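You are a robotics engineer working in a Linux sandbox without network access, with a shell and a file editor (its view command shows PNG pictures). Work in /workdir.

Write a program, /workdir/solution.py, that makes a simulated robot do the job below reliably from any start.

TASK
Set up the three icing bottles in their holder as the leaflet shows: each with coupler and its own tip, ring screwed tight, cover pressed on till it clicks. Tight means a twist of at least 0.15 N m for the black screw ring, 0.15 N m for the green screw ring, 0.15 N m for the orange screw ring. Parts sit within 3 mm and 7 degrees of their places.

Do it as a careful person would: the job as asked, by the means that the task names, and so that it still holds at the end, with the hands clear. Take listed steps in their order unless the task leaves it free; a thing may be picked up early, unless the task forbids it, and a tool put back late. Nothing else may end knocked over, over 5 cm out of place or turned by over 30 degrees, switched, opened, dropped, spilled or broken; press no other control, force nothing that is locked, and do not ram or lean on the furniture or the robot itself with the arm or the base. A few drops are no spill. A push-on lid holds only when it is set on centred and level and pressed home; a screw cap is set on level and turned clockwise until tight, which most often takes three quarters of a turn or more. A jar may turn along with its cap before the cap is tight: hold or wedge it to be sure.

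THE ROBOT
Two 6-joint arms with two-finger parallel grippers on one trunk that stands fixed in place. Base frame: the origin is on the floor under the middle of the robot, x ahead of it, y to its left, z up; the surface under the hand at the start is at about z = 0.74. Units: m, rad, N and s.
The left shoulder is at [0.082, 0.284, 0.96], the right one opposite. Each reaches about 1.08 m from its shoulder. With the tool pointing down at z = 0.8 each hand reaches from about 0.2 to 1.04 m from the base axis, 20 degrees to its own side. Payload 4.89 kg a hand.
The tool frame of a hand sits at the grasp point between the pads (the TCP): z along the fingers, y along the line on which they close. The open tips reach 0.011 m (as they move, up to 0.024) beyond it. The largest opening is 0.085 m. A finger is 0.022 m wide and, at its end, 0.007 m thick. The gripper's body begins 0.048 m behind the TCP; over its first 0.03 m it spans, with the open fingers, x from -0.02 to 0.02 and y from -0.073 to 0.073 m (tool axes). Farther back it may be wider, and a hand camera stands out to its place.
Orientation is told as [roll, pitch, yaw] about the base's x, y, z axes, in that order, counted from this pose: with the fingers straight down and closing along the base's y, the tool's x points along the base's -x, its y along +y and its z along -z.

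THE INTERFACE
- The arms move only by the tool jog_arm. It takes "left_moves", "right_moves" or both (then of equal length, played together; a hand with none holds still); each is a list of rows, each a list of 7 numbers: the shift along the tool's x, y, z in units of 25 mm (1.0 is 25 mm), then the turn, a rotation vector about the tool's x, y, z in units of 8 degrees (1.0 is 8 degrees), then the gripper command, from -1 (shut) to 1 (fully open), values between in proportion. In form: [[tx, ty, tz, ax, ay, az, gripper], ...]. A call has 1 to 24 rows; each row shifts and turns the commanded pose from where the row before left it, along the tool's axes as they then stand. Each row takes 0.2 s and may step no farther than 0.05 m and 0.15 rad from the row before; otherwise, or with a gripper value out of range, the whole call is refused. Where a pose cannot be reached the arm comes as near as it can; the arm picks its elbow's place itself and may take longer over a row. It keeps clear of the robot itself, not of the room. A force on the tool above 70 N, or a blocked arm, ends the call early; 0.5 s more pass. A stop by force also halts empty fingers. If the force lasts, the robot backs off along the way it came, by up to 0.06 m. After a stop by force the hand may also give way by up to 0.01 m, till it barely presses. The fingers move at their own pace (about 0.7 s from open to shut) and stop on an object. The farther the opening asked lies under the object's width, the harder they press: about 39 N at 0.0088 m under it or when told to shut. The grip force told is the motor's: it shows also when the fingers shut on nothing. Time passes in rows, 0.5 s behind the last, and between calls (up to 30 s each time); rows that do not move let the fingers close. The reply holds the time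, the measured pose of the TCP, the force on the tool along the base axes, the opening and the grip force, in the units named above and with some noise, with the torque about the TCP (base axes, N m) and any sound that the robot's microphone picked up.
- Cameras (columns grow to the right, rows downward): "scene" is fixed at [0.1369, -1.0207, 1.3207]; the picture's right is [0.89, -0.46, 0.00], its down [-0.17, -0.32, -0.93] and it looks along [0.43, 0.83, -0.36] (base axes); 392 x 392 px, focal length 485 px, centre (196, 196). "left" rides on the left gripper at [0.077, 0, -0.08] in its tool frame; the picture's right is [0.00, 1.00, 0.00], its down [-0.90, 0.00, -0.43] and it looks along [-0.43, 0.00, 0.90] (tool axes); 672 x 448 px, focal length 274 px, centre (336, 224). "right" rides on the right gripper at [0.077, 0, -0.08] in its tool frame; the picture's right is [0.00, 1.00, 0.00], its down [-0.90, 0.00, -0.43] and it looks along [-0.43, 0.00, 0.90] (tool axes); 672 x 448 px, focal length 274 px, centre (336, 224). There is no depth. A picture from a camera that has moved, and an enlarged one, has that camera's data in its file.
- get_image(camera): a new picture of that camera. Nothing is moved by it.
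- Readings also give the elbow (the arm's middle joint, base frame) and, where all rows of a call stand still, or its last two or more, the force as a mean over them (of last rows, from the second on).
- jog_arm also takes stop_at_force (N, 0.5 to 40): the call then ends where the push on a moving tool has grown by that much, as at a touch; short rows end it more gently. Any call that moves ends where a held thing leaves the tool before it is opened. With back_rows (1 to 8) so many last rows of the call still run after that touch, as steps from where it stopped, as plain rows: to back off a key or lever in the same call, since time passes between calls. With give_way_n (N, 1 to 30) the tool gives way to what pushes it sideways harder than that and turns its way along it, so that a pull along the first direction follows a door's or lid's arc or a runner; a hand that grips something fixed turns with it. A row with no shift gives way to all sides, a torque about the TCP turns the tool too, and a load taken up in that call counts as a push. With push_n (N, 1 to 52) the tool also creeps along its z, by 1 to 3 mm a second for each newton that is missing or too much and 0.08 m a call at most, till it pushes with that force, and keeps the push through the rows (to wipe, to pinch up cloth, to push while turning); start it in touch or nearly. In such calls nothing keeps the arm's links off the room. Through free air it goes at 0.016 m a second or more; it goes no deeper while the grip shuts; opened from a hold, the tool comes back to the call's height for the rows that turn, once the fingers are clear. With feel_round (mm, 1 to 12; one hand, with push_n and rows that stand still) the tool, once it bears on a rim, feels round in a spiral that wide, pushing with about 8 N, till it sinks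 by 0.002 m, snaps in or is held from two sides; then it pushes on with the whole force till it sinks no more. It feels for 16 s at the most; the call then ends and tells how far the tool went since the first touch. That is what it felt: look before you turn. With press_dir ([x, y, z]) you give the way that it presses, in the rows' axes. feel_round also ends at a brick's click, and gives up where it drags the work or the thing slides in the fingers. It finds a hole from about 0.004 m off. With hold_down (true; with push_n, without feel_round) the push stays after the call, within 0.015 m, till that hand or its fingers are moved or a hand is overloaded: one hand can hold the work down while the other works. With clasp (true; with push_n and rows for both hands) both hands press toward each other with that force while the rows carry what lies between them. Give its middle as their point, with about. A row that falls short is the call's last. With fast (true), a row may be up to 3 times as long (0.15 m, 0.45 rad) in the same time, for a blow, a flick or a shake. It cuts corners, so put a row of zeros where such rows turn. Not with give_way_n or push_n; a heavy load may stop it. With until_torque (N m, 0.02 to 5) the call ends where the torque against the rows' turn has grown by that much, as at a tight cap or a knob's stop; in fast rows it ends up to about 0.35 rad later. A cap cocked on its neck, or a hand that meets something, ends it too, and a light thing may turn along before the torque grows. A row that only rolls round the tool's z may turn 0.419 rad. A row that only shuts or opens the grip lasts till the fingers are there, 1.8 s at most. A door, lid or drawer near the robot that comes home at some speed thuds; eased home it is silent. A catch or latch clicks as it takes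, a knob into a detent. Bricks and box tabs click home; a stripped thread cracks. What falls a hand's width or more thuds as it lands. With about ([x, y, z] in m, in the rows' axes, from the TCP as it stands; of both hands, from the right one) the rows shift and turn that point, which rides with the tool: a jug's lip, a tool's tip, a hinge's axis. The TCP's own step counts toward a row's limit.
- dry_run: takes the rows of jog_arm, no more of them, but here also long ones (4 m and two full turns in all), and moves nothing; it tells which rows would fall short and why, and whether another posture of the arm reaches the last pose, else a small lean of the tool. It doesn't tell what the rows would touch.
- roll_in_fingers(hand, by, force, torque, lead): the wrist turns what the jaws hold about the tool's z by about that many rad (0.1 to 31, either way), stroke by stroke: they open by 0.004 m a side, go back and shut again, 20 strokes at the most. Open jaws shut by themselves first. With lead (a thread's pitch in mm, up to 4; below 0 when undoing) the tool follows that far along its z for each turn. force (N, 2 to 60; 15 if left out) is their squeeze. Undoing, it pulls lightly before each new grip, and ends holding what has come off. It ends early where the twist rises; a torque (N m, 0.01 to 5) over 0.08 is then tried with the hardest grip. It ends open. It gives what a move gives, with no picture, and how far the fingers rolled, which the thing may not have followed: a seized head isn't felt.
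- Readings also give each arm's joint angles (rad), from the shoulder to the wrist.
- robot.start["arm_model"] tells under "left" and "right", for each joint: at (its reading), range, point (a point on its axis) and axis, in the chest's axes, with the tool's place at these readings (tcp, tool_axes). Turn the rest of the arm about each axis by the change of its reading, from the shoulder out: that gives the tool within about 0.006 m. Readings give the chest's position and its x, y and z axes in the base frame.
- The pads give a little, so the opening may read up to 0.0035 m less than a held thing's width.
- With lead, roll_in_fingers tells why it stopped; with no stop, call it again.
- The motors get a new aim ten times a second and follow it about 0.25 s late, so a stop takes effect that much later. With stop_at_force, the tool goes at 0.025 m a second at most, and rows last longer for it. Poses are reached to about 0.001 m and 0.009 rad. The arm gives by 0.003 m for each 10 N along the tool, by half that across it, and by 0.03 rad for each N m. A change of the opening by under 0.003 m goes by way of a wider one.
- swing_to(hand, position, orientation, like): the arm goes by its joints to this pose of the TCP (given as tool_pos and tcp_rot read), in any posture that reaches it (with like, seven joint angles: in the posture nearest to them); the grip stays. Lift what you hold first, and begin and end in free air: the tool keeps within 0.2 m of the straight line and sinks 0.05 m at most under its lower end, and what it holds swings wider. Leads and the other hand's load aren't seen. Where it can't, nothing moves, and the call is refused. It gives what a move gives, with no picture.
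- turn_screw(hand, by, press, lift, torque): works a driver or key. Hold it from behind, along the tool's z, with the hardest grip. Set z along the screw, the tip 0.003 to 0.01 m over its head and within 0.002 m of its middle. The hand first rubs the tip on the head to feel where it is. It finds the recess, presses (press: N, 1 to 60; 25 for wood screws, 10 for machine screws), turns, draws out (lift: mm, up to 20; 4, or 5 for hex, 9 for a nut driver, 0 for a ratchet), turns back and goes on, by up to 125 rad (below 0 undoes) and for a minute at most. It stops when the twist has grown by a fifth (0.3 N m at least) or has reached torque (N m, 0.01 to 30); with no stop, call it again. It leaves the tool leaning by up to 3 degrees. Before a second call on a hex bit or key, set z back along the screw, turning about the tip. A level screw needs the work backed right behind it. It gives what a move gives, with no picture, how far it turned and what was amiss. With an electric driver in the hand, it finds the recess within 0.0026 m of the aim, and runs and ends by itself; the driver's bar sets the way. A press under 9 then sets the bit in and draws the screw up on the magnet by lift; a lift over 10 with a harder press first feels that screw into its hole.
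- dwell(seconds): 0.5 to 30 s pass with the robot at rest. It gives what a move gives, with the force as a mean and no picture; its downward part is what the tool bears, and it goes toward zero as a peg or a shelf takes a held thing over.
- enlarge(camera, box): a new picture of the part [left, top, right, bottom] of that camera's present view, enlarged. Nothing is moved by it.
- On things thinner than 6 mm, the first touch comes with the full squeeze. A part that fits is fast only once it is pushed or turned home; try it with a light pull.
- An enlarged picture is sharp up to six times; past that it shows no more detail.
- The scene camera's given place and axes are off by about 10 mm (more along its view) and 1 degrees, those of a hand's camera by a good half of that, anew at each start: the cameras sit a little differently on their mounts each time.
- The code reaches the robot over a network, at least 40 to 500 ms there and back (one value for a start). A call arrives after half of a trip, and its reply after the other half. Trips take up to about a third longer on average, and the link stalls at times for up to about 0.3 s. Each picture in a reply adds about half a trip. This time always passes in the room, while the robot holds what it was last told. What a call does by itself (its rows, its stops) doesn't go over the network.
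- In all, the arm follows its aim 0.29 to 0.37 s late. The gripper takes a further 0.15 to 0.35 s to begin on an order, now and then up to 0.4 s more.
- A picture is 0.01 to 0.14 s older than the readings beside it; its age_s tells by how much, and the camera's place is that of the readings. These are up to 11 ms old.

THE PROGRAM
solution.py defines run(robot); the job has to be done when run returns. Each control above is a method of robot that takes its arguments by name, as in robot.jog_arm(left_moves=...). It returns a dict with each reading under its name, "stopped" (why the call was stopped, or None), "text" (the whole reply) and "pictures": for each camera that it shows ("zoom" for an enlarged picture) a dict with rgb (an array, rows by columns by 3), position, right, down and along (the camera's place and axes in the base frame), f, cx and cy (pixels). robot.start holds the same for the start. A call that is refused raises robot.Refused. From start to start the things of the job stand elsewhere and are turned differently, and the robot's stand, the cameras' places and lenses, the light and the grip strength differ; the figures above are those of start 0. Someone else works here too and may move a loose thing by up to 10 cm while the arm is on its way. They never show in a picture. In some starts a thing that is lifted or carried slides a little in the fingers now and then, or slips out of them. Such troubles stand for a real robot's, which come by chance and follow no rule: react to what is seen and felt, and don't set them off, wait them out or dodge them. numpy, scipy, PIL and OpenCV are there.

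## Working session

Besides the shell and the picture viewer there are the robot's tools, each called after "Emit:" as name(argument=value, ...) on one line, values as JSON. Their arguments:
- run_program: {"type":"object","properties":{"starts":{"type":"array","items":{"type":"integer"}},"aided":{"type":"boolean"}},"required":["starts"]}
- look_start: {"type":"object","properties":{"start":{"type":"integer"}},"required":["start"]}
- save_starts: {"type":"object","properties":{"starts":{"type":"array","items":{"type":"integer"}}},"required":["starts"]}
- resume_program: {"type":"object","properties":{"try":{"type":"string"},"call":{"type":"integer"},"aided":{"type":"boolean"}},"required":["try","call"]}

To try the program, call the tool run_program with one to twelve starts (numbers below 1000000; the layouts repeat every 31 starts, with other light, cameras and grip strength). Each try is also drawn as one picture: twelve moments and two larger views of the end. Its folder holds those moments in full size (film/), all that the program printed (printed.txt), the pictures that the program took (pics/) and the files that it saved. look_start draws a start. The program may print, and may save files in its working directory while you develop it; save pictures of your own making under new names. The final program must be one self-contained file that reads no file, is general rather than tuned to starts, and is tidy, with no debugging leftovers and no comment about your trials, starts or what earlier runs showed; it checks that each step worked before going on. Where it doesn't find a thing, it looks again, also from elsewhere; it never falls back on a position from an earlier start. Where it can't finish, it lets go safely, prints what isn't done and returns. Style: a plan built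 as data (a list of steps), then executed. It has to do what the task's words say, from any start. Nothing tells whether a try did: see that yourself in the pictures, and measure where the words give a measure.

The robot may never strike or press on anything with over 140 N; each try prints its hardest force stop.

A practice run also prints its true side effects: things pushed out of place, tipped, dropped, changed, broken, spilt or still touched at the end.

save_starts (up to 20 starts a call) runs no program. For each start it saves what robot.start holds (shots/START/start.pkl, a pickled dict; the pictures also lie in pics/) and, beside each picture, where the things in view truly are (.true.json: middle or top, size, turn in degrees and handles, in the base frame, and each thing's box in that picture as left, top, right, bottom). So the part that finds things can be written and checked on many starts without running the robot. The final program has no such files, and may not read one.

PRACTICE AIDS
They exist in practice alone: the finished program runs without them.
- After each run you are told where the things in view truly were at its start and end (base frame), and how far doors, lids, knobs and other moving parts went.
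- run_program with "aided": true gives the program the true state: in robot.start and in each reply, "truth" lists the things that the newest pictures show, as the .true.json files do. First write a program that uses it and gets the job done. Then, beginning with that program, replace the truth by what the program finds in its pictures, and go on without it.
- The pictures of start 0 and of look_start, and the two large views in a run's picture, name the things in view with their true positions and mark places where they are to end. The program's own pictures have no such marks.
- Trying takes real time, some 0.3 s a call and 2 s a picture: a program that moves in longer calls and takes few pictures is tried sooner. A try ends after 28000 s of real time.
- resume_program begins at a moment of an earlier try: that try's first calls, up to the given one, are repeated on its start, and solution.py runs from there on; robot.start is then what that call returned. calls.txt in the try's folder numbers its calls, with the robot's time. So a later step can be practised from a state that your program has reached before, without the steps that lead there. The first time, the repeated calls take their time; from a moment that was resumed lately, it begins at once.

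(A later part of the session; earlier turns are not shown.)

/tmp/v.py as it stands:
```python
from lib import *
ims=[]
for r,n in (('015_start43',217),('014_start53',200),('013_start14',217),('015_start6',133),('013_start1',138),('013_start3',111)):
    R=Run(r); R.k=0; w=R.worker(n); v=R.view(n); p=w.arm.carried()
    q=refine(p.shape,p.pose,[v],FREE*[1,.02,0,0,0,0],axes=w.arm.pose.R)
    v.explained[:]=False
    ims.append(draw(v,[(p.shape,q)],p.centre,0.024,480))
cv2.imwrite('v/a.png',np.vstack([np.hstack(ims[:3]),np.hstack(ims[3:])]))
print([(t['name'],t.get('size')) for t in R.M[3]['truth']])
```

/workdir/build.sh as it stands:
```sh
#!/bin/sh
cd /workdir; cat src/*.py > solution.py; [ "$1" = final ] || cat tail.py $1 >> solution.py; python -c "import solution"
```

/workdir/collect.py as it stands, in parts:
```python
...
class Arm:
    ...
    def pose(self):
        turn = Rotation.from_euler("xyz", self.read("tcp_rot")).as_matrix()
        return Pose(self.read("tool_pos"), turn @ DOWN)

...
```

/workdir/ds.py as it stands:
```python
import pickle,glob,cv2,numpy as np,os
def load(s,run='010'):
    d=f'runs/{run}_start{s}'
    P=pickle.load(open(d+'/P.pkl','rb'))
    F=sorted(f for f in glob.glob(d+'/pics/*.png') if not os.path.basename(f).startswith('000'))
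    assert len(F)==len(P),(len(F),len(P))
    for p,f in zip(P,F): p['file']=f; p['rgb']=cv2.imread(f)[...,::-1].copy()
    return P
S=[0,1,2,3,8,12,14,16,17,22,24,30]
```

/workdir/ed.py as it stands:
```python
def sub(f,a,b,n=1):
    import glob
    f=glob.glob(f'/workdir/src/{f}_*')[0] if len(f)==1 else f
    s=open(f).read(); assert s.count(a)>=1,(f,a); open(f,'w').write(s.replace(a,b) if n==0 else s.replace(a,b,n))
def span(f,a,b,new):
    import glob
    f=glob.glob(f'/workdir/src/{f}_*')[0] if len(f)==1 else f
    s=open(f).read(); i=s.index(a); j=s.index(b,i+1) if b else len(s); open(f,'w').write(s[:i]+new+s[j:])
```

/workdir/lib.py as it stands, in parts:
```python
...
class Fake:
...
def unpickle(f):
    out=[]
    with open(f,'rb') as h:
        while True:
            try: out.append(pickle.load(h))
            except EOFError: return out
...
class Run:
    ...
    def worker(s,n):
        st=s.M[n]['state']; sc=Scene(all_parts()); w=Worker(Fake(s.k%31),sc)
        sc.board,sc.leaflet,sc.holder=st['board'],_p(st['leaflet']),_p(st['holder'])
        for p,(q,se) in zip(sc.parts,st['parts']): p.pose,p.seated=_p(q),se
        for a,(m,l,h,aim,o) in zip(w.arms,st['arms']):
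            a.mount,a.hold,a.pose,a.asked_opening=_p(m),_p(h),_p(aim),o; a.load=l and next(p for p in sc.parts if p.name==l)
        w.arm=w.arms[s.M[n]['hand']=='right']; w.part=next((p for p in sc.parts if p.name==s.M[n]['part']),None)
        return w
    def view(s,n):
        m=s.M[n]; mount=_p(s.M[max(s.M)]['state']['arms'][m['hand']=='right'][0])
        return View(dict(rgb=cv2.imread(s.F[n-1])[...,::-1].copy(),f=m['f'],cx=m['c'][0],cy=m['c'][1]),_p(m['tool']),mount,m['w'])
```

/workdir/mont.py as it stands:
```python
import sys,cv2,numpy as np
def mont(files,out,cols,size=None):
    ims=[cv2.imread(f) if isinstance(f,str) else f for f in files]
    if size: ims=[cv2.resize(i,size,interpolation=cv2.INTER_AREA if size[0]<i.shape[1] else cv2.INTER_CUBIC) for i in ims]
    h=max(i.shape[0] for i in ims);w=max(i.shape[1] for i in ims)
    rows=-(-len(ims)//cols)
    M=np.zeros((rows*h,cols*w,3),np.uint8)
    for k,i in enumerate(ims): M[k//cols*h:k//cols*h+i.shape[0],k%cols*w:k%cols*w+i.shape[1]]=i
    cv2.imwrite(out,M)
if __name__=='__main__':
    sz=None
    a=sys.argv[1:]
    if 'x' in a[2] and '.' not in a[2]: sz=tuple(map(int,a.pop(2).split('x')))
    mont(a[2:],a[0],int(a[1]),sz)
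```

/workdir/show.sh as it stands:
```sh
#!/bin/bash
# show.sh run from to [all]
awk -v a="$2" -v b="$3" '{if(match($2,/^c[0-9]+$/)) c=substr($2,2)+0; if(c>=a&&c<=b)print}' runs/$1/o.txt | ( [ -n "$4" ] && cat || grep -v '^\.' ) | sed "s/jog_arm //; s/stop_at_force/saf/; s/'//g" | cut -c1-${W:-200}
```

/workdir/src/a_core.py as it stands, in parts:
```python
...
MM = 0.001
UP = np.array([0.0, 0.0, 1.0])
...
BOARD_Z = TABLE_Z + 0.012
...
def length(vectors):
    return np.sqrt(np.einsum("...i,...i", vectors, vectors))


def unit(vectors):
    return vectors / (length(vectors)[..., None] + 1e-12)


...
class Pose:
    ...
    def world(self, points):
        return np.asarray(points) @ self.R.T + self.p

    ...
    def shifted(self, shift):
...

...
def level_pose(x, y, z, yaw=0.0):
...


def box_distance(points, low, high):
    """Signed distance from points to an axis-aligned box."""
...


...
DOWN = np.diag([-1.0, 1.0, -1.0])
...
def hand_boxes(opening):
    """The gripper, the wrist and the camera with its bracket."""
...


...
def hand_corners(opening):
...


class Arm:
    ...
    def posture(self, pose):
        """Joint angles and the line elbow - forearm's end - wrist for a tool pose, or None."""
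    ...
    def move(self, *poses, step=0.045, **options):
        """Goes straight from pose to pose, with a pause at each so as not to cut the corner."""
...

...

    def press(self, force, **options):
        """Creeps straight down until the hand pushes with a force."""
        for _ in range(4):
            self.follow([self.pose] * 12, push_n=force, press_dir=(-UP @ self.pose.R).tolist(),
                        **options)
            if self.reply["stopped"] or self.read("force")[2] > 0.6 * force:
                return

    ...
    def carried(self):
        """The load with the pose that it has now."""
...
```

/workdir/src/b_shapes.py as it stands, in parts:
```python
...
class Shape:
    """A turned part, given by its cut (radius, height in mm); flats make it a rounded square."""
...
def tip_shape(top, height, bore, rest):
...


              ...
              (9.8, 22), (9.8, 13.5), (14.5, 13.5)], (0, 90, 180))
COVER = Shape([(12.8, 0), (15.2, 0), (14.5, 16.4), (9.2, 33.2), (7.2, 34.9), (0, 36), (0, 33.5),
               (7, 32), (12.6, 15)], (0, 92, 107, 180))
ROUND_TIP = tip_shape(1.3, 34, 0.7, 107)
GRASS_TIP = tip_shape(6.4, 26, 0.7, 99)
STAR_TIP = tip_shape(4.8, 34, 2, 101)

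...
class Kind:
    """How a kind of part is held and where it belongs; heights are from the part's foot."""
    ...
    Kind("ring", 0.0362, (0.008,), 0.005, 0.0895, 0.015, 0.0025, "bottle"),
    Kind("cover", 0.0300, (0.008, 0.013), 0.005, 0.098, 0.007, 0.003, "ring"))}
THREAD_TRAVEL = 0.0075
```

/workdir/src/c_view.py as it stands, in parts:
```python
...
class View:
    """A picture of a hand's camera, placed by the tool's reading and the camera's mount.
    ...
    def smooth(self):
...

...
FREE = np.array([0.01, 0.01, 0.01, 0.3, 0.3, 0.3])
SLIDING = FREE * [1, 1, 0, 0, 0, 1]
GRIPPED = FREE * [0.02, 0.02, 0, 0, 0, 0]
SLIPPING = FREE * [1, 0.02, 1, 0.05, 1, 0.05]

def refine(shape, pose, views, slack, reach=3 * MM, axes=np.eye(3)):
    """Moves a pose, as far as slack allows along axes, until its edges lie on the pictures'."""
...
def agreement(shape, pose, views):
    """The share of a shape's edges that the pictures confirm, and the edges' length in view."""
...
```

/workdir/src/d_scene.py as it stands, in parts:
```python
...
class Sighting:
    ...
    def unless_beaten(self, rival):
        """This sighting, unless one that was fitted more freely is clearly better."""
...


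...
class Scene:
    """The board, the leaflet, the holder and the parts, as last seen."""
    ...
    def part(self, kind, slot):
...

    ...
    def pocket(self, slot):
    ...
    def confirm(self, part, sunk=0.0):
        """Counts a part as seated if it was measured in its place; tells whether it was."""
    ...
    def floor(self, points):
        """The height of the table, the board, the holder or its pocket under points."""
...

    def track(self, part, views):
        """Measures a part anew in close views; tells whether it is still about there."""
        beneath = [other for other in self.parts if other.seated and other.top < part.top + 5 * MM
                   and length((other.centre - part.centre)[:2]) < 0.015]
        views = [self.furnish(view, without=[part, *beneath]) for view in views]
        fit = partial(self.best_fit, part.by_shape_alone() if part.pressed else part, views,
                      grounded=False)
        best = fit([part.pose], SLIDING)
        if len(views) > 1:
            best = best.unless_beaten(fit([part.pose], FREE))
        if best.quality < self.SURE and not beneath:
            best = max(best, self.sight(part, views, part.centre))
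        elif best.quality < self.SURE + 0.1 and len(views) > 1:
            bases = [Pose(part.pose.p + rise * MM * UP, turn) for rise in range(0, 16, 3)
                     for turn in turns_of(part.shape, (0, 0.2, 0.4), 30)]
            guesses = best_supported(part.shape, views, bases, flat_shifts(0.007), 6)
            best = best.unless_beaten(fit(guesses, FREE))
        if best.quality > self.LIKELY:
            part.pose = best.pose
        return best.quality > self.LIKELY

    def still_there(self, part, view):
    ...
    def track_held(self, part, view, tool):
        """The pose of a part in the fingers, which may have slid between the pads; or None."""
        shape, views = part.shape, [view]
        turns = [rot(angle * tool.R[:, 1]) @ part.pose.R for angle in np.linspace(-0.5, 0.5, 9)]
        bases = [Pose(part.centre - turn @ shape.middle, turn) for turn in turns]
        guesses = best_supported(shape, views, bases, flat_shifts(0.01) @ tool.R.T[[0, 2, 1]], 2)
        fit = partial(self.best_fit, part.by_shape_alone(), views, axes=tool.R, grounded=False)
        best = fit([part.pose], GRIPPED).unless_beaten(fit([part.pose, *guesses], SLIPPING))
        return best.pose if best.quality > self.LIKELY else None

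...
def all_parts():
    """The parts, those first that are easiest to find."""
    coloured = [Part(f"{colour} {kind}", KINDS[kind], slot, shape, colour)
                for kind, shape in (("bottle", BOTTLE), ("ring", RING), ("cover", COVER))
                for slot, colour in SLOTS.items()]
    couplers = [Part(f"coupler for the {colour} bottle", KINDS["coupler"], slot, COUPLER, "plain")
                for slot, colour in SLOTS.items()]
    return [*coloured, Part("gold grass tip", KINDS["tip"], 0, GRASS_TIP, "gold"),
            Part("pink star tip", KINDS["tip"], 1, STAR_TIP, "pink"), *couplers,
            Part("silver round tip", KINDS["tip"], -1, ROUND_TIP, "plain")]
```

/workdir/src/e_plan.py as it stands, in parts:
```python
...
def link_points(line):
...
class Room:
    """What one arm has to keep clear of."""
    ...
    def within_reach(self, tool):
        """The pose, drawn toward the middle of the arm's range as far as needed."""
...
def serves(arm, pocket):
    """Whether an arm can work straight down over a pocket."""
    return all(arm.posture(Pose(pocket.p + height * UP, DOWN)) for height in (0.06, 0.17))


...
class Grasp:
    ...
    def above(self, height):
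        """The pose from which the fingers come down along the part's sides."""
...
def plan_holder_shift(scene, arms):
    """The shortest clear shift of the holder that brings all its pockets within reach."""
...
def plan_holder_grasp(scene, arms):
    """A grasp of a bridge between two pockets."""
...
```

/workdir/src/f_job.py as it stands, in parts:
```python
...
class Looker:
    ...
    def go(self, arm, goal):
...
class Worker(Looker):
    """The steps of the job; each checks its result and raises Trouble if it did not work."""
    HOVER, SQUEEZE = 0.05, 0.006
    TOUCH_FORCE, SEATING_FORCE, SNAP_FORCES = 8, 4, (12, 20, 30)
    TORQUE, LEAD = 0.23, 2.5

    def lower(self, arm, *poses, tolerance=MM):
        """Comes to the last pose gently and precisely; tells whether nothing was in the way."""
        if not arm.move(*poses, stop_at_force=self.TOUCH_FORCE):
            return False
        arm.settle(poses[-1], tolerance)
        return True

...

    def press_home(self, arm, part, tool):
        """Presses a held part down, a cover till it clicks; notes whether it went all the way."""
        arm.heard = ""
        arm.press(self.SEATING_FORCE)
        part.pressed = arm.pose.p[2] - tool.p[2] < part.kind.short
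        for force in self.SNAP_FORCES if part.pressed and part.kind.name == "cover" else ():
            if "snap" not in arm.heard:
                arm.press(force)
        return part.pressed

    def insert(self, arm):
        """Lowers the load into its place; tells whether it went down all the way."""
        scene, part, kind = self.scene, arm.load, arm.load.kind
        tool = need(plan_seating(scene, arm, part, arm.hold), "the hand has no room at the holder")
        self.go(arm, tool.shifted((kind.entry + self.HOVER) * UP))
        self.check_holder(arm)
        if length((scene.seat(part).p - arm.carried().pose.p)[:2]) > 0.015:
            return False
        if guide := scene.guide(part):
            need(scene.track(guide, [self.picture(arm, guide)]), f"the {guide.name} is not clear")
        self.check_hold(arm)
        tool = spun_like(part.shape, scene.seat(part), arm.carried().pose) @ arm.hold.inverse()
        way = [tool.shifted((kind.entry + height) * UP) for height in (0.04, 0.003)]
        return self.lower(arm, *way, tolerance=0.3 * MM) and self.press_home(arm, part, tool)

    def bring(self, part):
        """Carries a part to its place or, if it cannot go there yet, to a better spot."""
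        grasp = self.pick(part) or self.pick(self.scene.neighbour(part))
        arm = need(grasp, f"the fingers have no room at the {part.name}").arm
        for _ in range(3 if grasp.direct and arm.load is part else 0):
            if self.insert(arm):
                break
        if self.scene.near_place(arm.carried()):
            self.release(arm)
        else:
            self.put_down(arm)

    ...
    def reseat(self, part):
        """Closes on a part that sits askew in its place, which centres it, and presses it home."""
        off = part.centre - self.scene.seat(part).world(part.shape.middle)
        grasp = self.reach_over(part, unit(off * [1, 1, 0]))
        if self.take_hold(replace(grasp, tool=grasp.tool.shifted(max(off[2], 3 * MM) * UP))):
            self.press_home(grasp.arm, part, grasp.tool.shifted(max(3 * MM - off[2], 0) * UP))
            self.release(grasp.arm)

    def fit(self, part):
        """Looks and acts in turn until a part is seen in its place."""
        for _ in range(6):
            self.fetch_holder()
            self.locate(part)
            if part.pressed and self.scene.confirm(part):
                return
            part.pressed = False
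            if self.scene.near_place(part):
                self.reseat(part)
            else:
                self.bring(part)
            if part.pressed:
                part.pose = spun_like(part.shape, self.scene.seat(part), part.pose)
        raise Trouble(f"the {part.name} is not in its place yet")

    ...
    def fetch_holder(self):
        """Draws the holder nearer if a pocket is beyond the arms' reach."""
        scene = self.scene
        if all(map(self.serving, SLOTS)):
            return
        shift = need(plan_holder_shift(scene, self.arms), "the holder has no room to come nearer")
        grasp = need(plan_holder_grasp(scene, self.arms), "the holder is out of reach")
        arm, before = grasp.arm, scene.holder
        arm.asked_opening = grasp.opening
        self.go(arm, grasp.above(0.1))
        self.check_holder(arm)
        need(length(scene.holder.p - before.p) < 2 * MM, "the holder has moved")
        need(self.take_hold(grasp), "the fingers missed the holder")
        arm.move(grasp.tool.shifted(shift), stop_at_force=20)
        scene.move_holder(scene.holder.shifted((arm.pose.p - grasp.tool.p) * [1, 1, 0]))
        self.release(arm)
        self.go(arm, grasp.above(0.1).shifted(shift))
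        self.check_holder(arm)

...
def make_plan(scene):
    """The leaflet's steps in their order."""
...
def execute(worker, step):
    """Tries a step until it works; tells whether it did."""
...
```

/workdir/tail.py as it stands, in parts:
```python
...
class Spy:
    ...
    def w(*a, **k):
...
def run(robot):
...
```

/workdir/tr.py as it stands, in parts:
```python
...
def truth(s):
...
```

View /workdir/v/a.png

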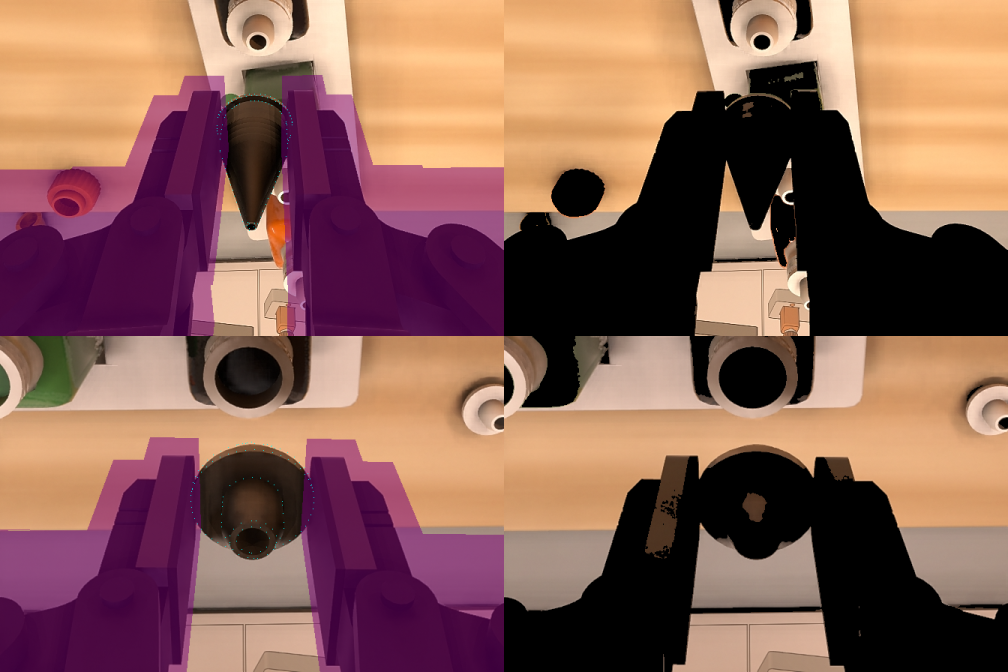

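```bash
cd /workdir && cp /tmp/v.py t_v.py && python t_v.py
```

```text
[('bottle holder', [0.264, 0.09, 0.032]), ('black icing bottle', [0.044, 0.044, 0.092]), ('tip coupler', [0.027, 0.027, 0.023]), ('silver round tip', [0.022, 0.022, 0.034]), ('green icing bottle', [0.044, 0.044, 0.092]), ('tip coupler', [0.027, 0.027, 0.023]), ('gold grass tip', [0.022, 0.022, 0.026]), ('orange icing bottle', [0.044, 0.044, 0.092]), ('tip coupler', [0.027, 0.027, 0.023]), ('pink star tip', [0.022, 0.022, 0.034]), ('black screw ring', [0.037, 0.037, 0.022]), ('black tip cover', [0.031, 0.031, 0.035]), ('green screw ring', [0.037, 0.037, 0.022]), ('green tip cover', [0.031, 0.031, 0.035]), ('orange screw ring', [0.037, 0.037, 0.022]), ('orange tip cover', [0.031, 0.031, 0.035])]
```

View /workdir/v/a.png

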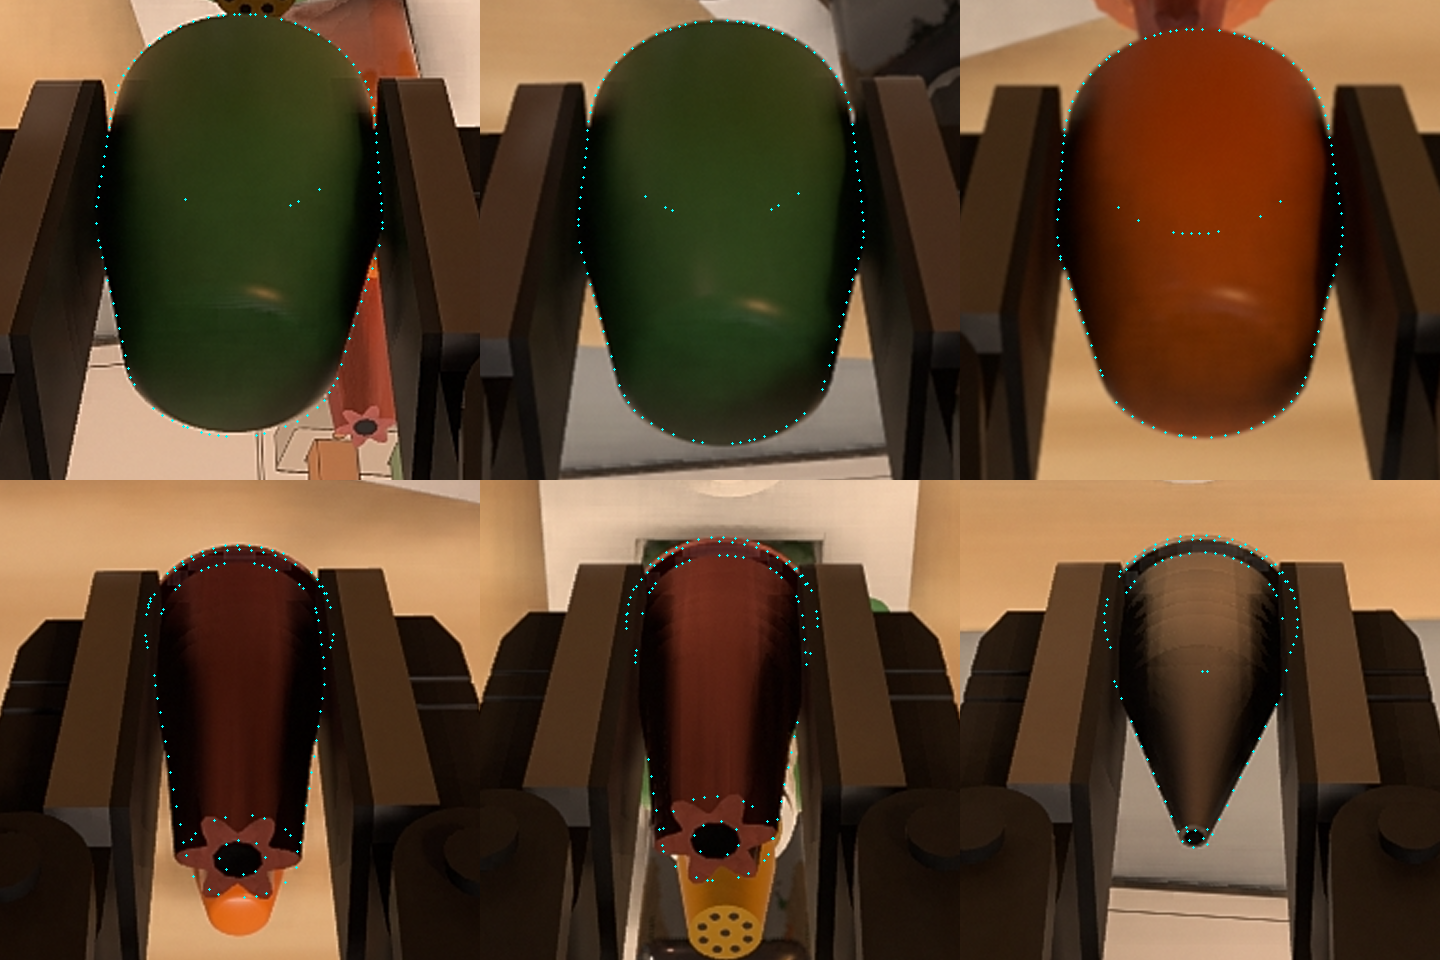

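```bash
cd /workdir && cat > t_fit2.py <<'EOF'
from lib import *
D=sum((pickle.load(open(f'/tmp/held{i}.pkl','rb')) for i in (0,1)),[])
which=sys.argv[1]
if which=='cover':
  for k in ('G','X','XT'): print(k,np.percentile([abs(r[k][2][0]-r['true'][0]) for r in D if abs(r['true'][2])<1.5],[50,90,97,100]))
data=[]
for r in D:
    if which in r['name'] and abs(r['true'][2]-.3)<1:
        R=Run(r['run']); R.k=0; w=R.worker(r['pic']); v=R.view(r['pic']); data.append((w.arm.carried().pose,[v],w.arm.pose.R,FREE*[1,.02,0,0,0,0]))
View.smooth=cached_property(View.smooth.fget.__wrapped__); View.smooth.__set_name__(View,'smooth')
if which=='cover':
    x=np.array([15.3,14.6,16.4,9.3,33.2,7.2,34.9]); make=lambda x:Shape([(12.8,0),(x[0],0),(x[1],x[2]),(x[3],x[4]),(x[5],x[6]),(0,35.2),(0,33.5),(7,32),(12.6,15)],(0,))
elif which=='pink':
    x=np.array([10.75,9.1,9.7,5.0,2.0]); make=lambda x:Shape([(7.3,0),(x[0],0),(x[0],1),(x[1],1),(x[1],x[2]),(x[3],34),(x[4],34),(x[4],31),(7,10)],(0,))
for it,st in enumerate((.3,.2,.2,.1,.1,.1)):
    sh=make(x); P=[refine(sh,p,v,s,1.5*MM,ax) for p,v,ax,s in data]
    def f(x): sh=make(x); return np.mean([agreement(sh,p,d[1])[0] for p,d in zip(P,data)])
    b=f(x)
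    for i in range(len(x)):
        for s in (st,-st):
            for _ in range(4):
                y=x.copy(); y[i]+=s; c=f(y)
                if c>b+3e-4: x,b=y,c
                else: break
    sh=make(x); e=[(refine(sh,p,d[1],SLIPPING,3*MM,d[2]).world(sh.middle)-p.world(sh.middle))@unit(p.p-d[1][0].camera.p)*1e3 for p,d in zip(P,data)]
    print(which,x,round(b,3),np.percentile(e,[0,15,50,85,100]))
EOF
(python t_fit2.py cover > /tmp/a.txt & python t_fit2.py pink > /tmp/b.txt; wait) 2>&1 | tail; cat /tmp/a.txt /tmp/b.txt
```

```text
G [0.31 0.66 0.83 1.28]
X [0.32 0.69 0.91 1.44]
XT [0.33 0.76 0.94 1.64]
cover [15.3 14.9 16.4  9.3 33.2  7.2 34.9] 0.87 [-3.39 -1.33 -0.86  0.06  1.36]
cover [15.3 15.1 16.6  9.3 33.2  7.4 34.9] 0.875 [-2.4  -1.45 -0.65  0.35  1.53]
cover [15.3 15.1 16.6  9.3 33.2  7.4 34.9] 0.874 [-2.39 -1.79 -0.53  0.35  1.62]
cover [15.3 15.1 16.6  9.3 33.2  7.4 34.9] 0.874 [-2.39 -1.79 -0.53  0.35  1.62]
cover [15.3 15.1 16.6  9.3 33.2  7.4 34.9] 0.874 [-2.39 -1.79 -0.53  0.35  1.62]
cover [15.3 15.1 16.6  9.3 33.2  7.4 34.9] 0.874 [-2.39 -1.79 -0.53  0.35  1.62]
pink [10.75  9.1   9.7   5.    2.  ] 0.769 [-2.65 -2.39 -1.59 -0.4   0.03]
pink [10.75  9.1   9.7   5.    2.  ] 0.769 [-2.65 -2.39 -1.59 -0.4   0.03]
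pink [10.75  9.1   9.7   5.    2.  ] 0.769 [-2.65 -2.39 -1.59 -0.4   0.03]
pink [10.75  9.1   9.7   5.    2.1 ] 0.772 [-2.67 -1.78 -1.16  0.35  0.98]
pink [10.75  9.1   9.9   5.    2.1 ] 0.772 [-2.61 -2.   -1.11 -0.09  1.02]
pink [10.75  9.1   9.8   5.    2.1 ] 0.773 [-2.53 -1.89 -1.19  0.67  1.37]
```

```bash
cd /workdir && cat > e_.py <<'EOF'
from ed import *
span('b','COVER = Shape','ROUND_TIP','''COVER = Shape([(12.8, 0), (15.35, 0), (15.25, 16.5), (9.4, 33.2), (7.4, 34.9), (0, 35.2), (0, 33.5),
               (7, 32), (12.6, 15)], (0, 90, 108, 180))
''')
sub('b','tip_shape(4.8, 34, 2, 101)','tip_shape(5.1, 34, 2.2, 100)')
sub('b','tip_shape(1.3, 34, 0.7, 107)','tip_shape(1.3, 34, 0.7, 108)')
sub('b','Kind("cover", 0.0300','Kind("cover", 0.0305')
sub('c','''SLIPPING = ''','''SHIFTED = FREE * [1, 0.02, 0, 0.05, 1, 0.05]
SLIPPING = ''')
sub('d','''        best = fit([part.pose], GRIPPED).unless_beaten(fit([part.pose, *guesses], SLIPPING))
''','''        steady, shifted = fit([part.pose], GRIPPED), fit([part.pose], SHIFTED)
        slid = fit([part.pose, *guesses], SLIPPING)
        best = steady.unless_beaten(shifted.unless_beaten(slid))
''')
EOF
python e_.py; grep -n -B7 -A3 "no clear way" runs/015_start13/o.txt | cut -c1-150 | sed 's/ M\[[^]]*\]//; s/jog_arm //' | head -70
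```

```text
232-g c270 p97 554s grasp silver round  right direct=True lean0 hold0 open37 [536.1 -319.7 778.9]
233-. c271 p97 558s r {} [536.3 -318.9 829.4] F[0.2 -0.1 0.4] w37.3   
234-t c272 p98 558s still True 0.88  TRUE silver round [-0.1 -0.3 0.0] t0
235-. c273 p98 562s r {'stop_at_force': 8} [536.6 -320.2 778.2] F[0.0 0.0 -0.8] w37.3   
236-. c274 p98 563s swing_to r {} [536.2 -320.2 779.3] F[0.0 0.7 -0.4] w37.3    err[0.1 -0.5 0.4]
237-. c275 p98 565s r {} [535.6 -319.3 779.4] F[-0.4 0.1 0.3] w17.2   
238-. c276 p98 567s r {} [537.0 -320.2 827.2] F[0.2 1.0 0.4] w17.2   
239:fit the silver round tip: the arm has no clear way
240-. c277 p98 572s r {} [557.2 71.9 829.3] F[-0.8 0.5 -0.4] w17.2   
241-. c278 p98 575s r {'stop_at_force': 4} [559.1 74.9 782.5] F[0.7 0.0 -1.0] w17.2   
242-. c279 p98 577s r {} [559.1 74.8 782.6] F[-0.2 0.0 -1.5] w33.6   
--
374-. c415 p132 826s l {} [359.2 578.1 1103.0] F[0.3 0.6 -0.2] w84.7   
375-. c416 p132 832s r {} [553.2 -154.6 824.2] F[0.1 0.4 -0.9] w53.0   
376-t c417 p133 832s still True 0.84  TRUE black screw  [-0.2 -0.3 -0.0] t0
377-. c418 p133 836s r {'stop_at_force': 8} [554.7 -153.7 778.6] F[-0.5 -0.6 0.2] w53.0   
378-. c419 p133 837s swing_to r {} [554.7 -153.7 778.6] F[-0.1 -1.0 -0.5] w53.0    err[0.5 0.0 0.5]
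379-. c420 p133 839s r {} [554.7 -153.7 778.7] F[-0.2 0.1 -0.2] w37.1   
380-. c421 p133 841s r {} [554.2 -154.1 827.2] F[0.5 -0.3 -0.9] w37.1   
381:fit the black ring: the arm has no clear way
382-. c422 p133 845s r {} [559.4 -108.8 829.2] F[0.1 -1.1 0.8] w37.1   
383-. c423 p133 848s r {'stop_at_force': 4} [560.4 -105.7 779.1] F[-0.6 -0.3 0.2] w37.1   
384-. c424 p133 850s r {} [560.4 -105.7 779.3] F[0.5 -0.3 -0.6] w52.9   
--
392-g c433 p137 864s grasp black ring right direct=True lean0 hold-0 open53 [559.3 -105.5 778.5]
393-. c434 p137 868s r {} [556.6 -106.1 829.1] F[-0.5 0.6 0.2] w52.1   
394-t c435 p138 868s still True 0.85  TRUE black screw  [0.6 -0.4 -0.4] t0
395-. c436 p138 873s r {'stop_at_force': 8} [560.6 -105.5 779.1] F[-0.5 0.1 -0.4] w52.1   
396-. c437 p138 874s swing_to r {} [559.1 -105.6 779.2] F[-0.3 -0.2 0.0] w52.7    err[-0.2 -0.1 0.7]
397-. c438 p138 876s r {} [559.3 -105.5 778.2] F[-0.2 0.4 0.1] w37.2   
398-. c439 p138 878s r {} [558.8 -105.4 829.7] F[0.5 0.1 0.2] w37.2   
399:fit the black ring: the arm has no clear way
400-. c440 p138 882s r {} [600.4 -125.9 826.4] F[0.4 -0.1 0.4] w37.0   
401-. c441 p138 885s r {'stop_at_force': 4} [601.1 -127.4 778.5] F[-0.3 0.2 -0.6] w37.0   
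402-. c442 p138 886s r {} [601.1 -127.4 778.6] F[0.1 -0.2 0.3] w52.8   
--
410-g c451 p142 902s grasp black ring right direct=True lean0 hold-0 open53 [600.8 -127.7 778.8]
411-. c452 p142 907s r {} [601.3 -126.9 827.4] F[0.3 -1.6 -0.4] w52.4   
412-t c453 p143 907s still True 0.82  TRUE black screw  [0.3 -0.3 -0.7] t0
413-. c454 p143 912s r {'stop_at_force': 8} [602.1 -127.1 779.3] F[0.6 0.8 -0.3] w52.4   
414-. c455 p143 913s swing_to r {} [600.9 -127.7 778.2] F[0.4 -0.1 0.4] w52.4    err[0.1 -0.0 -0.6]
415-. c456 p143 915s r {} [600.9 -127.6 778.2] F[-0.2 0.0 0.6] w36.2   
416-. c457 p143 917s r {} [601.9 -127.0 829.1] F[-0.2 -0.1 -0.4] w36.2   
417:fit the black ring: the arm has no clear way
418-. c458 p143 921s r {} [599.7 -126.9 826.5] F[-0.8 0.3 0.8] w36.2   
419-. c459 p143 924s r {'stop_at_force': 4} [599.7 -127.0 779.0] F[-1.0 0.0 0.2] w36.2   
420-. c460 p143 925s r {} [599.8 -127.0 778.9] F[-0.8 0.5 -0.2] w52.5   
--
428-g c469 p147 940s grasp black ring right direct=True lean0 hold0 open53 [599.7 -127.0 777.6]
429-. c470 p147 947s r {} [600.9 -128.2 826.4] F[0.0 -0.2 -0.8] w52.4   
430-t c471 p148 947s still True 0.81  TRUE black screw  [0.2 -0.0 0.6] t0
431-. c472 p148 951s r {'stop_at_force': 8} [600.1 -127.0 776.6] F[0.1 -0.4 -0.4] w52.4   
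432-. c473 p148 952s swing_to r {} [600.0 -127.2 777.9] F[0.0 -0.5 -0.4] w52.4    err[0.3 -0.2 0.3]
433-. c474 p148 954s r {} [600.0 -127.2 777.9] F[0.6 -1.4 -0.3] w36.5   
434-. c475 p148 956s r {} [599.8 -126.6 827.6] F[-0.4 0.1 -0.1] w36.5   
435:fit the black ring: the arm has no clear way
436-. c476 p148 960s r {} [600.2 -127.3 828.7] F[0.2 -0.1 -0.2] w36.5   
437-. c477 p148 963s r {'stop_at_force': 4} [598.2 -126.0 777.9] F[-0.1 -0.3 0.8] w36.5   
438-. c478 p148 965s r {} [598.2 -125.8 777.9] F[1.2 -0.1 0.0] w52.4   
--
465-. c506 p156 1018s swing_to r {} [749.1 141.5 898.0] F[0.4 -0.3 0.1] w36.2    err[0.4 0.1 0.2]
466-. c507 p156 1019s swing_to r {} [748.7 141.3 894.6] F[0.2 -0.4 0.3] w36.2    err[0.0 -0.1 -0.2]
467-. c508 p156 1020s swing_to r {} [748.8 141.5 897.8] F[-1.3 0.4 0.5] w36.2    err[0.5 0.0 0.0]
468-. c509 p156 1022s swing_to r {} [748.7 141.5 894.4] F[0.1 0.0 0.0] w36.2    err[0.4 0.0 -0.4]
469-. c510 p156 1023s swing_to r {} [747.3 141.6 897.6] F[0.9 0.0 -0.5] w36.2    err[-0.6 0.2 -0.2]
470-. c511 p156 1024s swing_to r {} [747.4 141.4 895.4] F[0.2 -1.1 0.2] w36.2    err[-0.5 -0.0 0.6]
471-- c512 p156 1027s r {'push_n': 4} [748.1 141.8 881.4] F[-0.5 -0.2 3.8] w36.2   
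472:fit the black ring: the arm has no clear way
473-. c513 p156 1032s r {} [559.2 72.3 828.4] F[-0.2 -1.1 -0.2] w36.2   
474-. c514 p156 1035s r {'stop_at_force': 4} [560.0 73.4 778.9] F[-0.8 0.3 0.6] w36.1   
```

```bash
cd /workdir && cat > t_v.py <<'EOF'
from lib import *
def terms(room,tool,opening):
    self=room; posture=self.arm.posture(tool)
    if not posture: return 'no posture'
    corners, boxes, links = hand_corners(opening), hand_boxes(opening), link_points(posture[1])
    local = tool.local(self.points)
    return np.array([box_distance(local[:, None], boxes[:, 0], boxes[:, 1]).min(initial=self.FAR),
                length(links[:, None] - self.points[::40]).min() - self.LINK_RADIUS - 0.01,
                links[:, 2].min() - BOARD_Z - self.LINK_RADIUS,
                length(np.vstack([links, tool.p])[:, None] - self.other_hand).min() - 0.2,
                length(links[:, None, :2] - self.body).min() - 0.27,
                box_distance(tool.local(links[:8, None]), boxes[:-2, 0], boxes[:-2, 1]).min() - 0.06])*1e3,posture[0]
R=Run('015_start13'); w=R.worker(156); a=w.arm; room=Room(w.scene,a)
for h in (.06,.12,.17,.19,.21,.25): print(h,terms(room,Pose(w.scene.pocket(-1).p+h*UP,DOWN),.03))
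R=Run('015_start33'); st=unpickle(R.d+'/steps.pkl')[-1]; R.M[36]['state']=st['state']; w=R.worker(36)
g=plan_holder_grasp(w.scene,w.arms); print(g.arm.name,g.tool.p,g.tool.axis,plan_holder_shift(w.scene,w.arms)); room=Room(w.scene,g.arm)
for h in (0,.03,.05,.07,.1): print(h,terms(room,g.above(h),.05))
for s in range(31):
    t=truth(s)[0]; H=level_pose(*t['centre'][:2],.76,np.radians(t['yaw'])); arms=Worker(Fake(s),None).arms
    def top(a,p): return max([h for h in np.arange(0,.4,.01) if a.posture(Pose(p+h*UP,DOWN))],default=0)
    r=[[round(top(a,H.world([k*.084,0,0]))*100) for a in arms] for k in (-1,0,1)]
    if min(map(max,r))<32: print(s,r)
EOF
python t_v.py
```

```text
0.06 (array([ -4.05, 103.43, 250.03, 376.31, 240.7 , 107.42]), array([0.53, 1.17, 0.  , 0.56, 1.73, 1.57, 0.53]))
0.12 (array([  2.13, 163.43, 310.03, 375.48, 239.01, 107.42]), array([0.53, 1.14, 0.  , 0.47, 1.61, 1.57, 0.53]))
0.17 (array([ 22.1 , 211.85, 320.61, 375.48, 239.6 , 107.42]), array([0.53, 1.15, 0.  , 0.32, 1.47, 1.57, 0.53]))
0.19 no posture
0.21 no posture
0.25 no posture
left [ 0.88 -0.02  0.79] [ 0.1  -0.03 -1.  ] [-0.03  0.03  0.  ]
0 (array([ 30.  , 158.55, 213.47, 525.66, 312.64, 106.18]), array([0.35, 1.27, 0.  , 0.46, 1.83, 1.58, 0.08]))
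0.03 (array([ 30.  , 183.03, 243.47, 523.19, 311.3 , 106.18]), array([0.35, 1.25, 0.  , 0.42, 1.77, 1.58, 0.08]))
0.05 (array([ 30.  , 199.97, 263.47, 522.24, 310.67, 106.18]), array([0.35, 1.24, 0.  , 0.39, 1.73, 1.58, 0.08]))
0.07 (array([ 30.  , 217.3 , 283.47, 521.84, 310.35, 106.18]), array([0.35, 1.23, 0.  , 0.35, 1.68, 1.58, 0.08]))
0.1 no posture
2 [[9, 0], [0, 0], [0, 19]]
9 [[11, 31], [31, 39], [39, 39]]
25 [[39, 0], [37, 0], [30, 20]]
```

```bash
cd /workdir && cat > e_.py <<'EOF'
from ed import *
sub('e','for height in (0.06, 0.17))','for height in (0.06, 0.22))')
sub('f','''    TOUCH_FORCE, SEATING_FORCE, SNAP_FORCES = 8, 4, (12, 20, 30)
''','''    TOUCH_FORCE, SEATING_FORCE, SNAP_FORCE = 8, 4, 12
    PROBES = 1.1 * MM * np.array([[0, 0, 0], [1, 0, 0], [-1, 0, 0], [0, 1, 0], [0, -1, 0], [0, 0, 0]])
''')
span('f','    def press_home','    def insert','''    def press_home(self, arm, part, tool):
        """Presses a held part down; tells whether it went all the way or, a cover, clicked."""
        arm.press(self.SEATING_FORCE)
        deep = arm.pose.p[2] - tool.p[2] < part.kind.short
        if part.kind.name != "cover":
            return deep
        if deep and "snap" not in arm.heard:
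            arm.press(self.SNAP_FORCE)
        return "snap" in arm.heard

    def work_in(self, arm, part, tool):
        """Sets a held part in, trying a little to each side if it catches; notes the outcome."""
        arm.heard = ""
        aims = [tool.shifted(probe + (part.kind.entry + 3 * MM) * UP) for probe in self.PROBES]
        part.pressed = any(self.lower(arm, aim, tolerance=0.3 * MM)
                           and self.press_home(arm, part, tool) for aim in aims)
        return part.pressed

''')
sub('f','''        way = [tool.shifted((kind.entry + height) * UP) for height in (0.04, 0.003)]
        return self.lower(arm, *way, tolerance=0.3 * MM) and self.press_home(arm, part, tool)
''','''        return arm.move(tool.shifted((kind.entry + 0.04) * UP)) and self.work_in(arm, part, tool)
''')
sub('f','range(3 if grasp.direct','range(2 if grasp.direct')
sub('f','''        """Closes on a part that sits askew in its place, which centres it, and presses it home."""''','''        """Closes on a part that sits askew in its place, which centres it, and sets it in anew."""''')
sub('f','self.press_home(grasp.arm, part, grasp.tool','self.work_in(grasp.arm, part, grasp.tool')
sub('f','''            if part.pressed and self.scene.confirm(part):
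                return
''','''            if part.pressed and not self.heard_pop() and self.scene.confirm(part):
                return
''')
sub('f','''        arm.heard = ""
        aims''','''        for listener in self.arms:
            listener.heard = ""
        aims''')
sub('f','''    def fit(self, part):''','''    def heard_pop(self):
        """Whether a cover has sprung off its seat since a part was last set in."""
        return any(arm.heard.rfind("pop") > arm.heard.rfind("snap") for arm in self.arms)

    def fit(self, part):''')
sub('f','self.go(arm, grasp.above(0.1))','self.go(arm, Room(scene, arm).within_reach(grasp.above(0.1)))')
sub('a','''    def press(self, force, **options):''','''    def press(self, force):''')
sub('a','''press_dir=(-UP @ self.pose.R).tolist(),
                        **options)''','''press_dir=(-UP @ self.pose.R).tolist())''')
sub('d','''        if best.quality > self.LIKELY:
            part.pose = best.pose
        return best.quality > self.LIKELY
''','''        if best.quality > self.LIKELY:
            part.pose = self.stood_up(part.shape, best.pose, views)
        return best.quality > self.LIKELY
''')
sub('d','''    def track(self, part, views):''','''    def stood_up(self, shape, pose, views):
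        """A measured pose; one that is all but upright on the ground is made just so."""
        ground = self.floor(pose.p)
        if pose.tilt > 0.07 or abs(pose.p[2] - ground) > 2.5 * MM:
            return pose
        return refine(shape, level_pose(*pose.p[:2], ground, pose.yaw), views, SLIDING, 2 * MM)

    def track(self, part, views):''')
EOF
python e_.py
cat >> tail.py <<'EOF'
def restore(robot, run, call, file='steps'):
    _p = lambda t: t and Pose(*t)
    with open(f'/workdir/runs/{run}/{file}.pkl', 'rb') as f:
        while (e := pickle.load(f))['call'] != call: pass
    st = e['state']; sc = Scene(all_parts())
    robot.start = dict(pickle.load(open(f"/workdir/shots/{int(run.split('start')[1]) % 31}/start.pkl", 'rb')), **{k: v for k, v in robot.start.items() if k != 'pictures'})
    w = Worker(robot, sc); sc.board, sc.leaflet, sc.holder = st['board'], _p(st['leaflet']), _p(st['holder'])
    for p, (q, se) in zip(sc.parts, st['parts']): p.pose, p.seated, p.pressed = _p(q), se, se
    for a, (m, l, h, aim, o) in zip(w.arms, st['arms']):
        a.mount, a.hold, a.asked_opening = _p(m), _p(h), o; a.load = l and next(p for p in sc.parts if p.name == l)
    return w
def go_on(w, first, last=None):
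    plan = make_plan(w.scene); i = [s.words for s in plan].index(first); j = [s.words for s in plan].index(last or first)
    for s in plan[i:j + 1]: print('RESULT', s.words, execute(w, s))
EOF
cat > x.py <<'EOF'
def _run(robot):
    w = restore(robot, '015_start43', 739); p = w.scene.part('cover', 0); p.seated = p.pressed = False
    go_on(w, 'fit the green cover')
    p.seated = p.pressed = False
    go_on(w, 'fit the green cover')
EOF
./build.sh x.py; sed -n '736,742p' runs/015_start43/calls.txt | cut -c1-120
```

```text
736 1582.9 s jog_arm
737 1583.0 s enlarge
738 1585.5 s jog_arm
739 1585.7 s enlarge
740 1589.5 s jog_arm
741 1589.7 s enlarge
742 1592.2 s jog_arm
```

Emit:
resume_program(try="015_start43", call=739, aided=true)

```text
start 43: the program ran to its end; ended at 1764 s after 109 calls; force stops 0; side effects: none; picture: runs/016_start43/film.png
truly, at the start (base frame, m): bottle holder middle [0.651, -0.036, 0.768], turned 9.0 degrees; black icing bottle middle [0.877, 0.191, 0.762], turned -107.0 degrees; tip coupler middle [0.44, -0.001, 0.751], turned 165.0 degrees; silver round tip middle [0.454, -0.139, 0.757], turned 0.0 degrees; green icing bottle middle [0.505, 0.183, 0.798], turned -65.0 degrees; tip coupler middle [0.583, 0.196, 0.763], turned 102.0 degrees; gold grass tip middle [0.818, -0.254, 0.748], turned 95.0 degrees; orange icing bottle middle [0.66, 0.09, 0.798], turned -124.0 degrees; tip coupler middle [0.751, 0.198, 0.763], turned 127.0 degrees; pink star tip middle [0.451, -0.228, 0.757], turned 7.0 degrees; black screw ring middle [0.533, 0.077, 0.763], turned 43.0 degrees; black tip cover middle [0.479, -0.316, 0.769], turned 107.0 degrees; green screw ring middle [0.586, -0.347, 0.758], turned 82.0 degrees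; green tip cover middle [0.672, -0.421, 0.754], turned 155.0 degrees; orange screw ring middle [0.762, -0.203, 0.763], turned -11.0 degrees; orange tip cover middle [0.526, -0.184, 0.769], turned 77.0 degrees
truly, at the end (base frame, m): bottle holder middle [0.651, -0.036, 0.768], turned 9.0 degrees; black icing bottle middle [0.568, -0.049, 0.806], turned -80.0 degrees; tip coupler middle [0.734, -0.023, 0.855], turned 170.0 degrees; green icing bottle middle [0.651, -0.036, 0.806], turned -82.0 degrees; tip coupler middle [0.651, -0.036, 0.855], turned 102.0 degrees; orange icing bottle middle [0.734, -0.023, 0.806], turned -81.0 degrees; tip coupler middle [0.568, -0.049, 0.855], turned 127.0 degrees; pink star tip middle [0.734, -0.023, 0.871], turned 9.0 degrees; black screw ring middle [0.568, -0.049, 0.853], turned 30.0 degrees; black tip cover middle [0.568, -0.049, 0.875], turned 121.0 degrees; green screw ring middle [0.651, -0.036, 0.853], turned -23.0 degrees; green tip cover middle [0.651, -0.036, 0.875], turned 75.0 degrees; orange screw ring middle [0.734, -0.023, 0.853], turned -24.0 degrees; orange tip cover middle [0.526, -0.184, 0.769], turned 77.0 degrees; icing board middle [0.63, 0.058, 0.746], turned -90.0 degrees; icing leaflet middle [0.962, -0.051, 0.873], turned -88.0 degrees
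```

```bash
cd /workdir && W=150 ./show.sh 016_start43 0 200 | head -50; W=110 ./show.sh 016_start43 5 16 a | grep '^\.'; head -c 600 runs/016_start43/printed.txt; ls runs/016_start43
```

```text
# c0 p0 0s fit the green cover real 0 cpu 2
t c4 p2 1591s track green cover True 2 0.70 0.74 max0.74 [652.0 -35.3 858.0] t0.0 d[-0.2 0.1 -0.0]   TRUE green tip co [-0.0 0.3 -0.6] t0
reseat green cover
t c6 p3 1596s holder True [0.99 0.17] [0.19 0.19 -0.0] -0.03
! c9 p3 1603s r {} [650.6 -36.1 887.9] F[0.1 1.1 1.2] M[0.0 -0.01 0.0] w30.5  snap 
- c14 p3 1610s r {push_n: 4} [650.8 -35.7 887.9] F[0.2 -0.5 3.2] M[-0.04 0.11 0.01] w30.5   
- c15 p3 1614s r {push_n: 12} [651.7 -36.1 887.2] F[0.9 -0.1 9.7] M[0.03 -0.03 0.01] w30.5   
- c18 p3 1619s r {push_n: 4} [651.8 -36.5 887.6] F[-0.1 -0.1 2.2] M[0.0 0.07 0.01] w30.5   
- c19 p3 1622s r {push_n: 4} [651.7 -36.5 887.6] F[1.0 0.3 1.2] M[-0.02 0.0 -0.03] w30.5   
- c20 p3 1626s r {push_n: 4} [651.8 -36.5 887.6] F[0.1 0.9 4.0] M[0.02 0.08 -0.01] w30.5   
- c21 p3 1629s r {push_n: 12} [652.0 -36.3 886.8] F[-1.0 -1.0 9.3] M[0.04 0.04 0.02] w30.0   
- c34 p3 1646s r {push_n: 4} [649.3 -35.8 887.5] F[2.4 -0.1 2.6] M[-0.06 -0.07 0.07] w30.0   
- c35 p3 1649s r {push_n: 12} [650.2 -36.1 887.0] F[1.5 -1.4 8.5] M[0.02 0.03 0.04] w30.0   
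- c40 p3 1657s r {push_n: 4} [650.2 -35.2 887.2] F[0.5 -1.0 2.9] M[-0.01 0.08 0.02] w30.0   
- c41 p3 1660s r {push_n: 12} [651.3 -35.6 886.7] F[-1.4 -3.0 10.6] M[-0.05 0.08 0.04] w30.0   
! c43 p3 1663s swing_to r {} [650.0 -37.0 898.0] F[-0.8 -1.2 0.9] M[0.05 -0.04 0.0] w30.0  pop  err[-0.3 0.1 0.3]
- c56 p3 1678s r {push_n: 4} [650.4 -37.6 892.3] F[0.7 -0.1 0.6] M[-0.05 -0.01 0.0] w30.0   
! c57 p3 1681s r {push_n: 4} [651.1 -37.0 886.7] F[-0.2 0.4 4.0] M[0.06 0.01 0.01] w30.0  snap 
t c63 p5 1690s track green cover True 2 0.72 0.73 [651.3 -36.5 858.0] t0.0 d[0.8 -0.7 -0.0]   TRUE green tip co [-0.3 0.5 -0.6] t0
RESULT fit the green cover True
# c63 p5 1690s fit the green cover real 281 cpu 4
t c67 p7 1696s track green cover True 2 0.70 0.75 [651.4 -36.2 858.0] t0.0 d[0.0 0.3 -0.0]   TRUE green tip co [-0.4 0.2 -0.6] t0
reseat green cover
t c69 p8 1700s holder True [0.96 0.34] [0.08 0.28 -0.0] 0.09
- c77 p8 1715s r {push_n: 4} [650.7 -36.1 887.5] F[-0.3 0.5 2.3] M[0.04 0.01 0.02] w30.0   
- c78 p8 1718s r {push_n: 4} [650.7 -36.0 887.4] F[-0.3 0.1 2.6] M[-0.02 0.04 -0.01] w30.0   
- c79 p8 1721s r {push_n: 12} [651.0 -35.8 887.4] F[-1.5 -1.6 10.5] M[0.01 0.09 -0.01] w30.0   
- c86 p8 1731s r {push_n: 4} [651.7 -36.3 887.5] F[-0.7 -0.6 2.3] M[0.01 -0.03 0.01] w30.0   
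- c87 p8 1734s r {push_n: 4} [651.6 -36.3 887.5] F[-0.4 -1.0 2.8] M[0.01 0.0 0.03] w30.0   
- c88 p8 1737s r {push_n: 12} [651.7 -36.2 887.4] F[-1.5 -2.0 11.2] M[-0.07 0.05 0.06] w30.0   
! c89 p8 1738s r {saf: 8} [649.7 -35.6 892.7] F[0.0 0.5 0.0] M[-0.05 -0.01 -0.01] w30.0  pop 
! c103 p8 1754s r {push_n: 4} [650.1 -35.8 887.5] F[1.0 -0.1 3.5] M[0.05 -0.09 -0.02] w30.0  snap 
t c109 p10 1764s track green cover True 2 0.70 0.74 [651.0 -35.7 858.0] t0.0 d[0.4 -0.1 -0.0]   TRUE green tip co [0.0 -0.3 -0.6] t0
RESULT fit the green cover True
# c109 p10 1764s end real 418
. c5 p2 1596s r {} [651.2 -36.3 940.9] F[0.0 0.4 -0.6] M[0.04 0.0 0.0] w47.1   
. c7 p3 1600s r {saf: 8} [650.5 -36.2 887.9] F[-0.1 -0.9 -0.1] M[-0.01 0.02 -0.03] w47.1   
. c8 p3 1601s swing_to r {} [650.5 -36.2 888.0] F[0.1 -0.1 -0.5] M[-0.02 0.0 -0.02] w47.1    err[0.2 -0.2 0.3]
. c10 p3 1604s r {saf: 8} [649.6 -35.8 897.6] F[0.0 0.3 -1.8] M[0.0 0.01 -0.01] w30.5   
. c11 p3 1605s swing_to r {} [649.6 -35.8 897.6] F[0.0 0.2 -1.4] M[-0.02 0.0 -0.04] w30.5    err[-0.7 0.2 -0.1
. c12 p3 1606s swing_to r {} [650.7 -36.1 901.2] F[0.8 0.0 -2.5] M[-0.01 -0.03 0.0] w30.5    err[-0.2 0.0 0.5]
. c13 p3 1607s swing_to r {} [650.6 -36.0 897.2] F[0.0 -0.2 -1.6] M[-0.03 0.02 -0.03] w30.5    err[-0.3 0.1 -0
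. c16 p3 1615s r {saf: 8} [650.8 -35.7 892.4] F[1.1 0.1 -2.1] M[0.06 -0.15 0.0] w30.5   
calls.txt
film
film.png
meta.pkl
o.txt
pics
printed.txt
solution.py
steps.pkl
```

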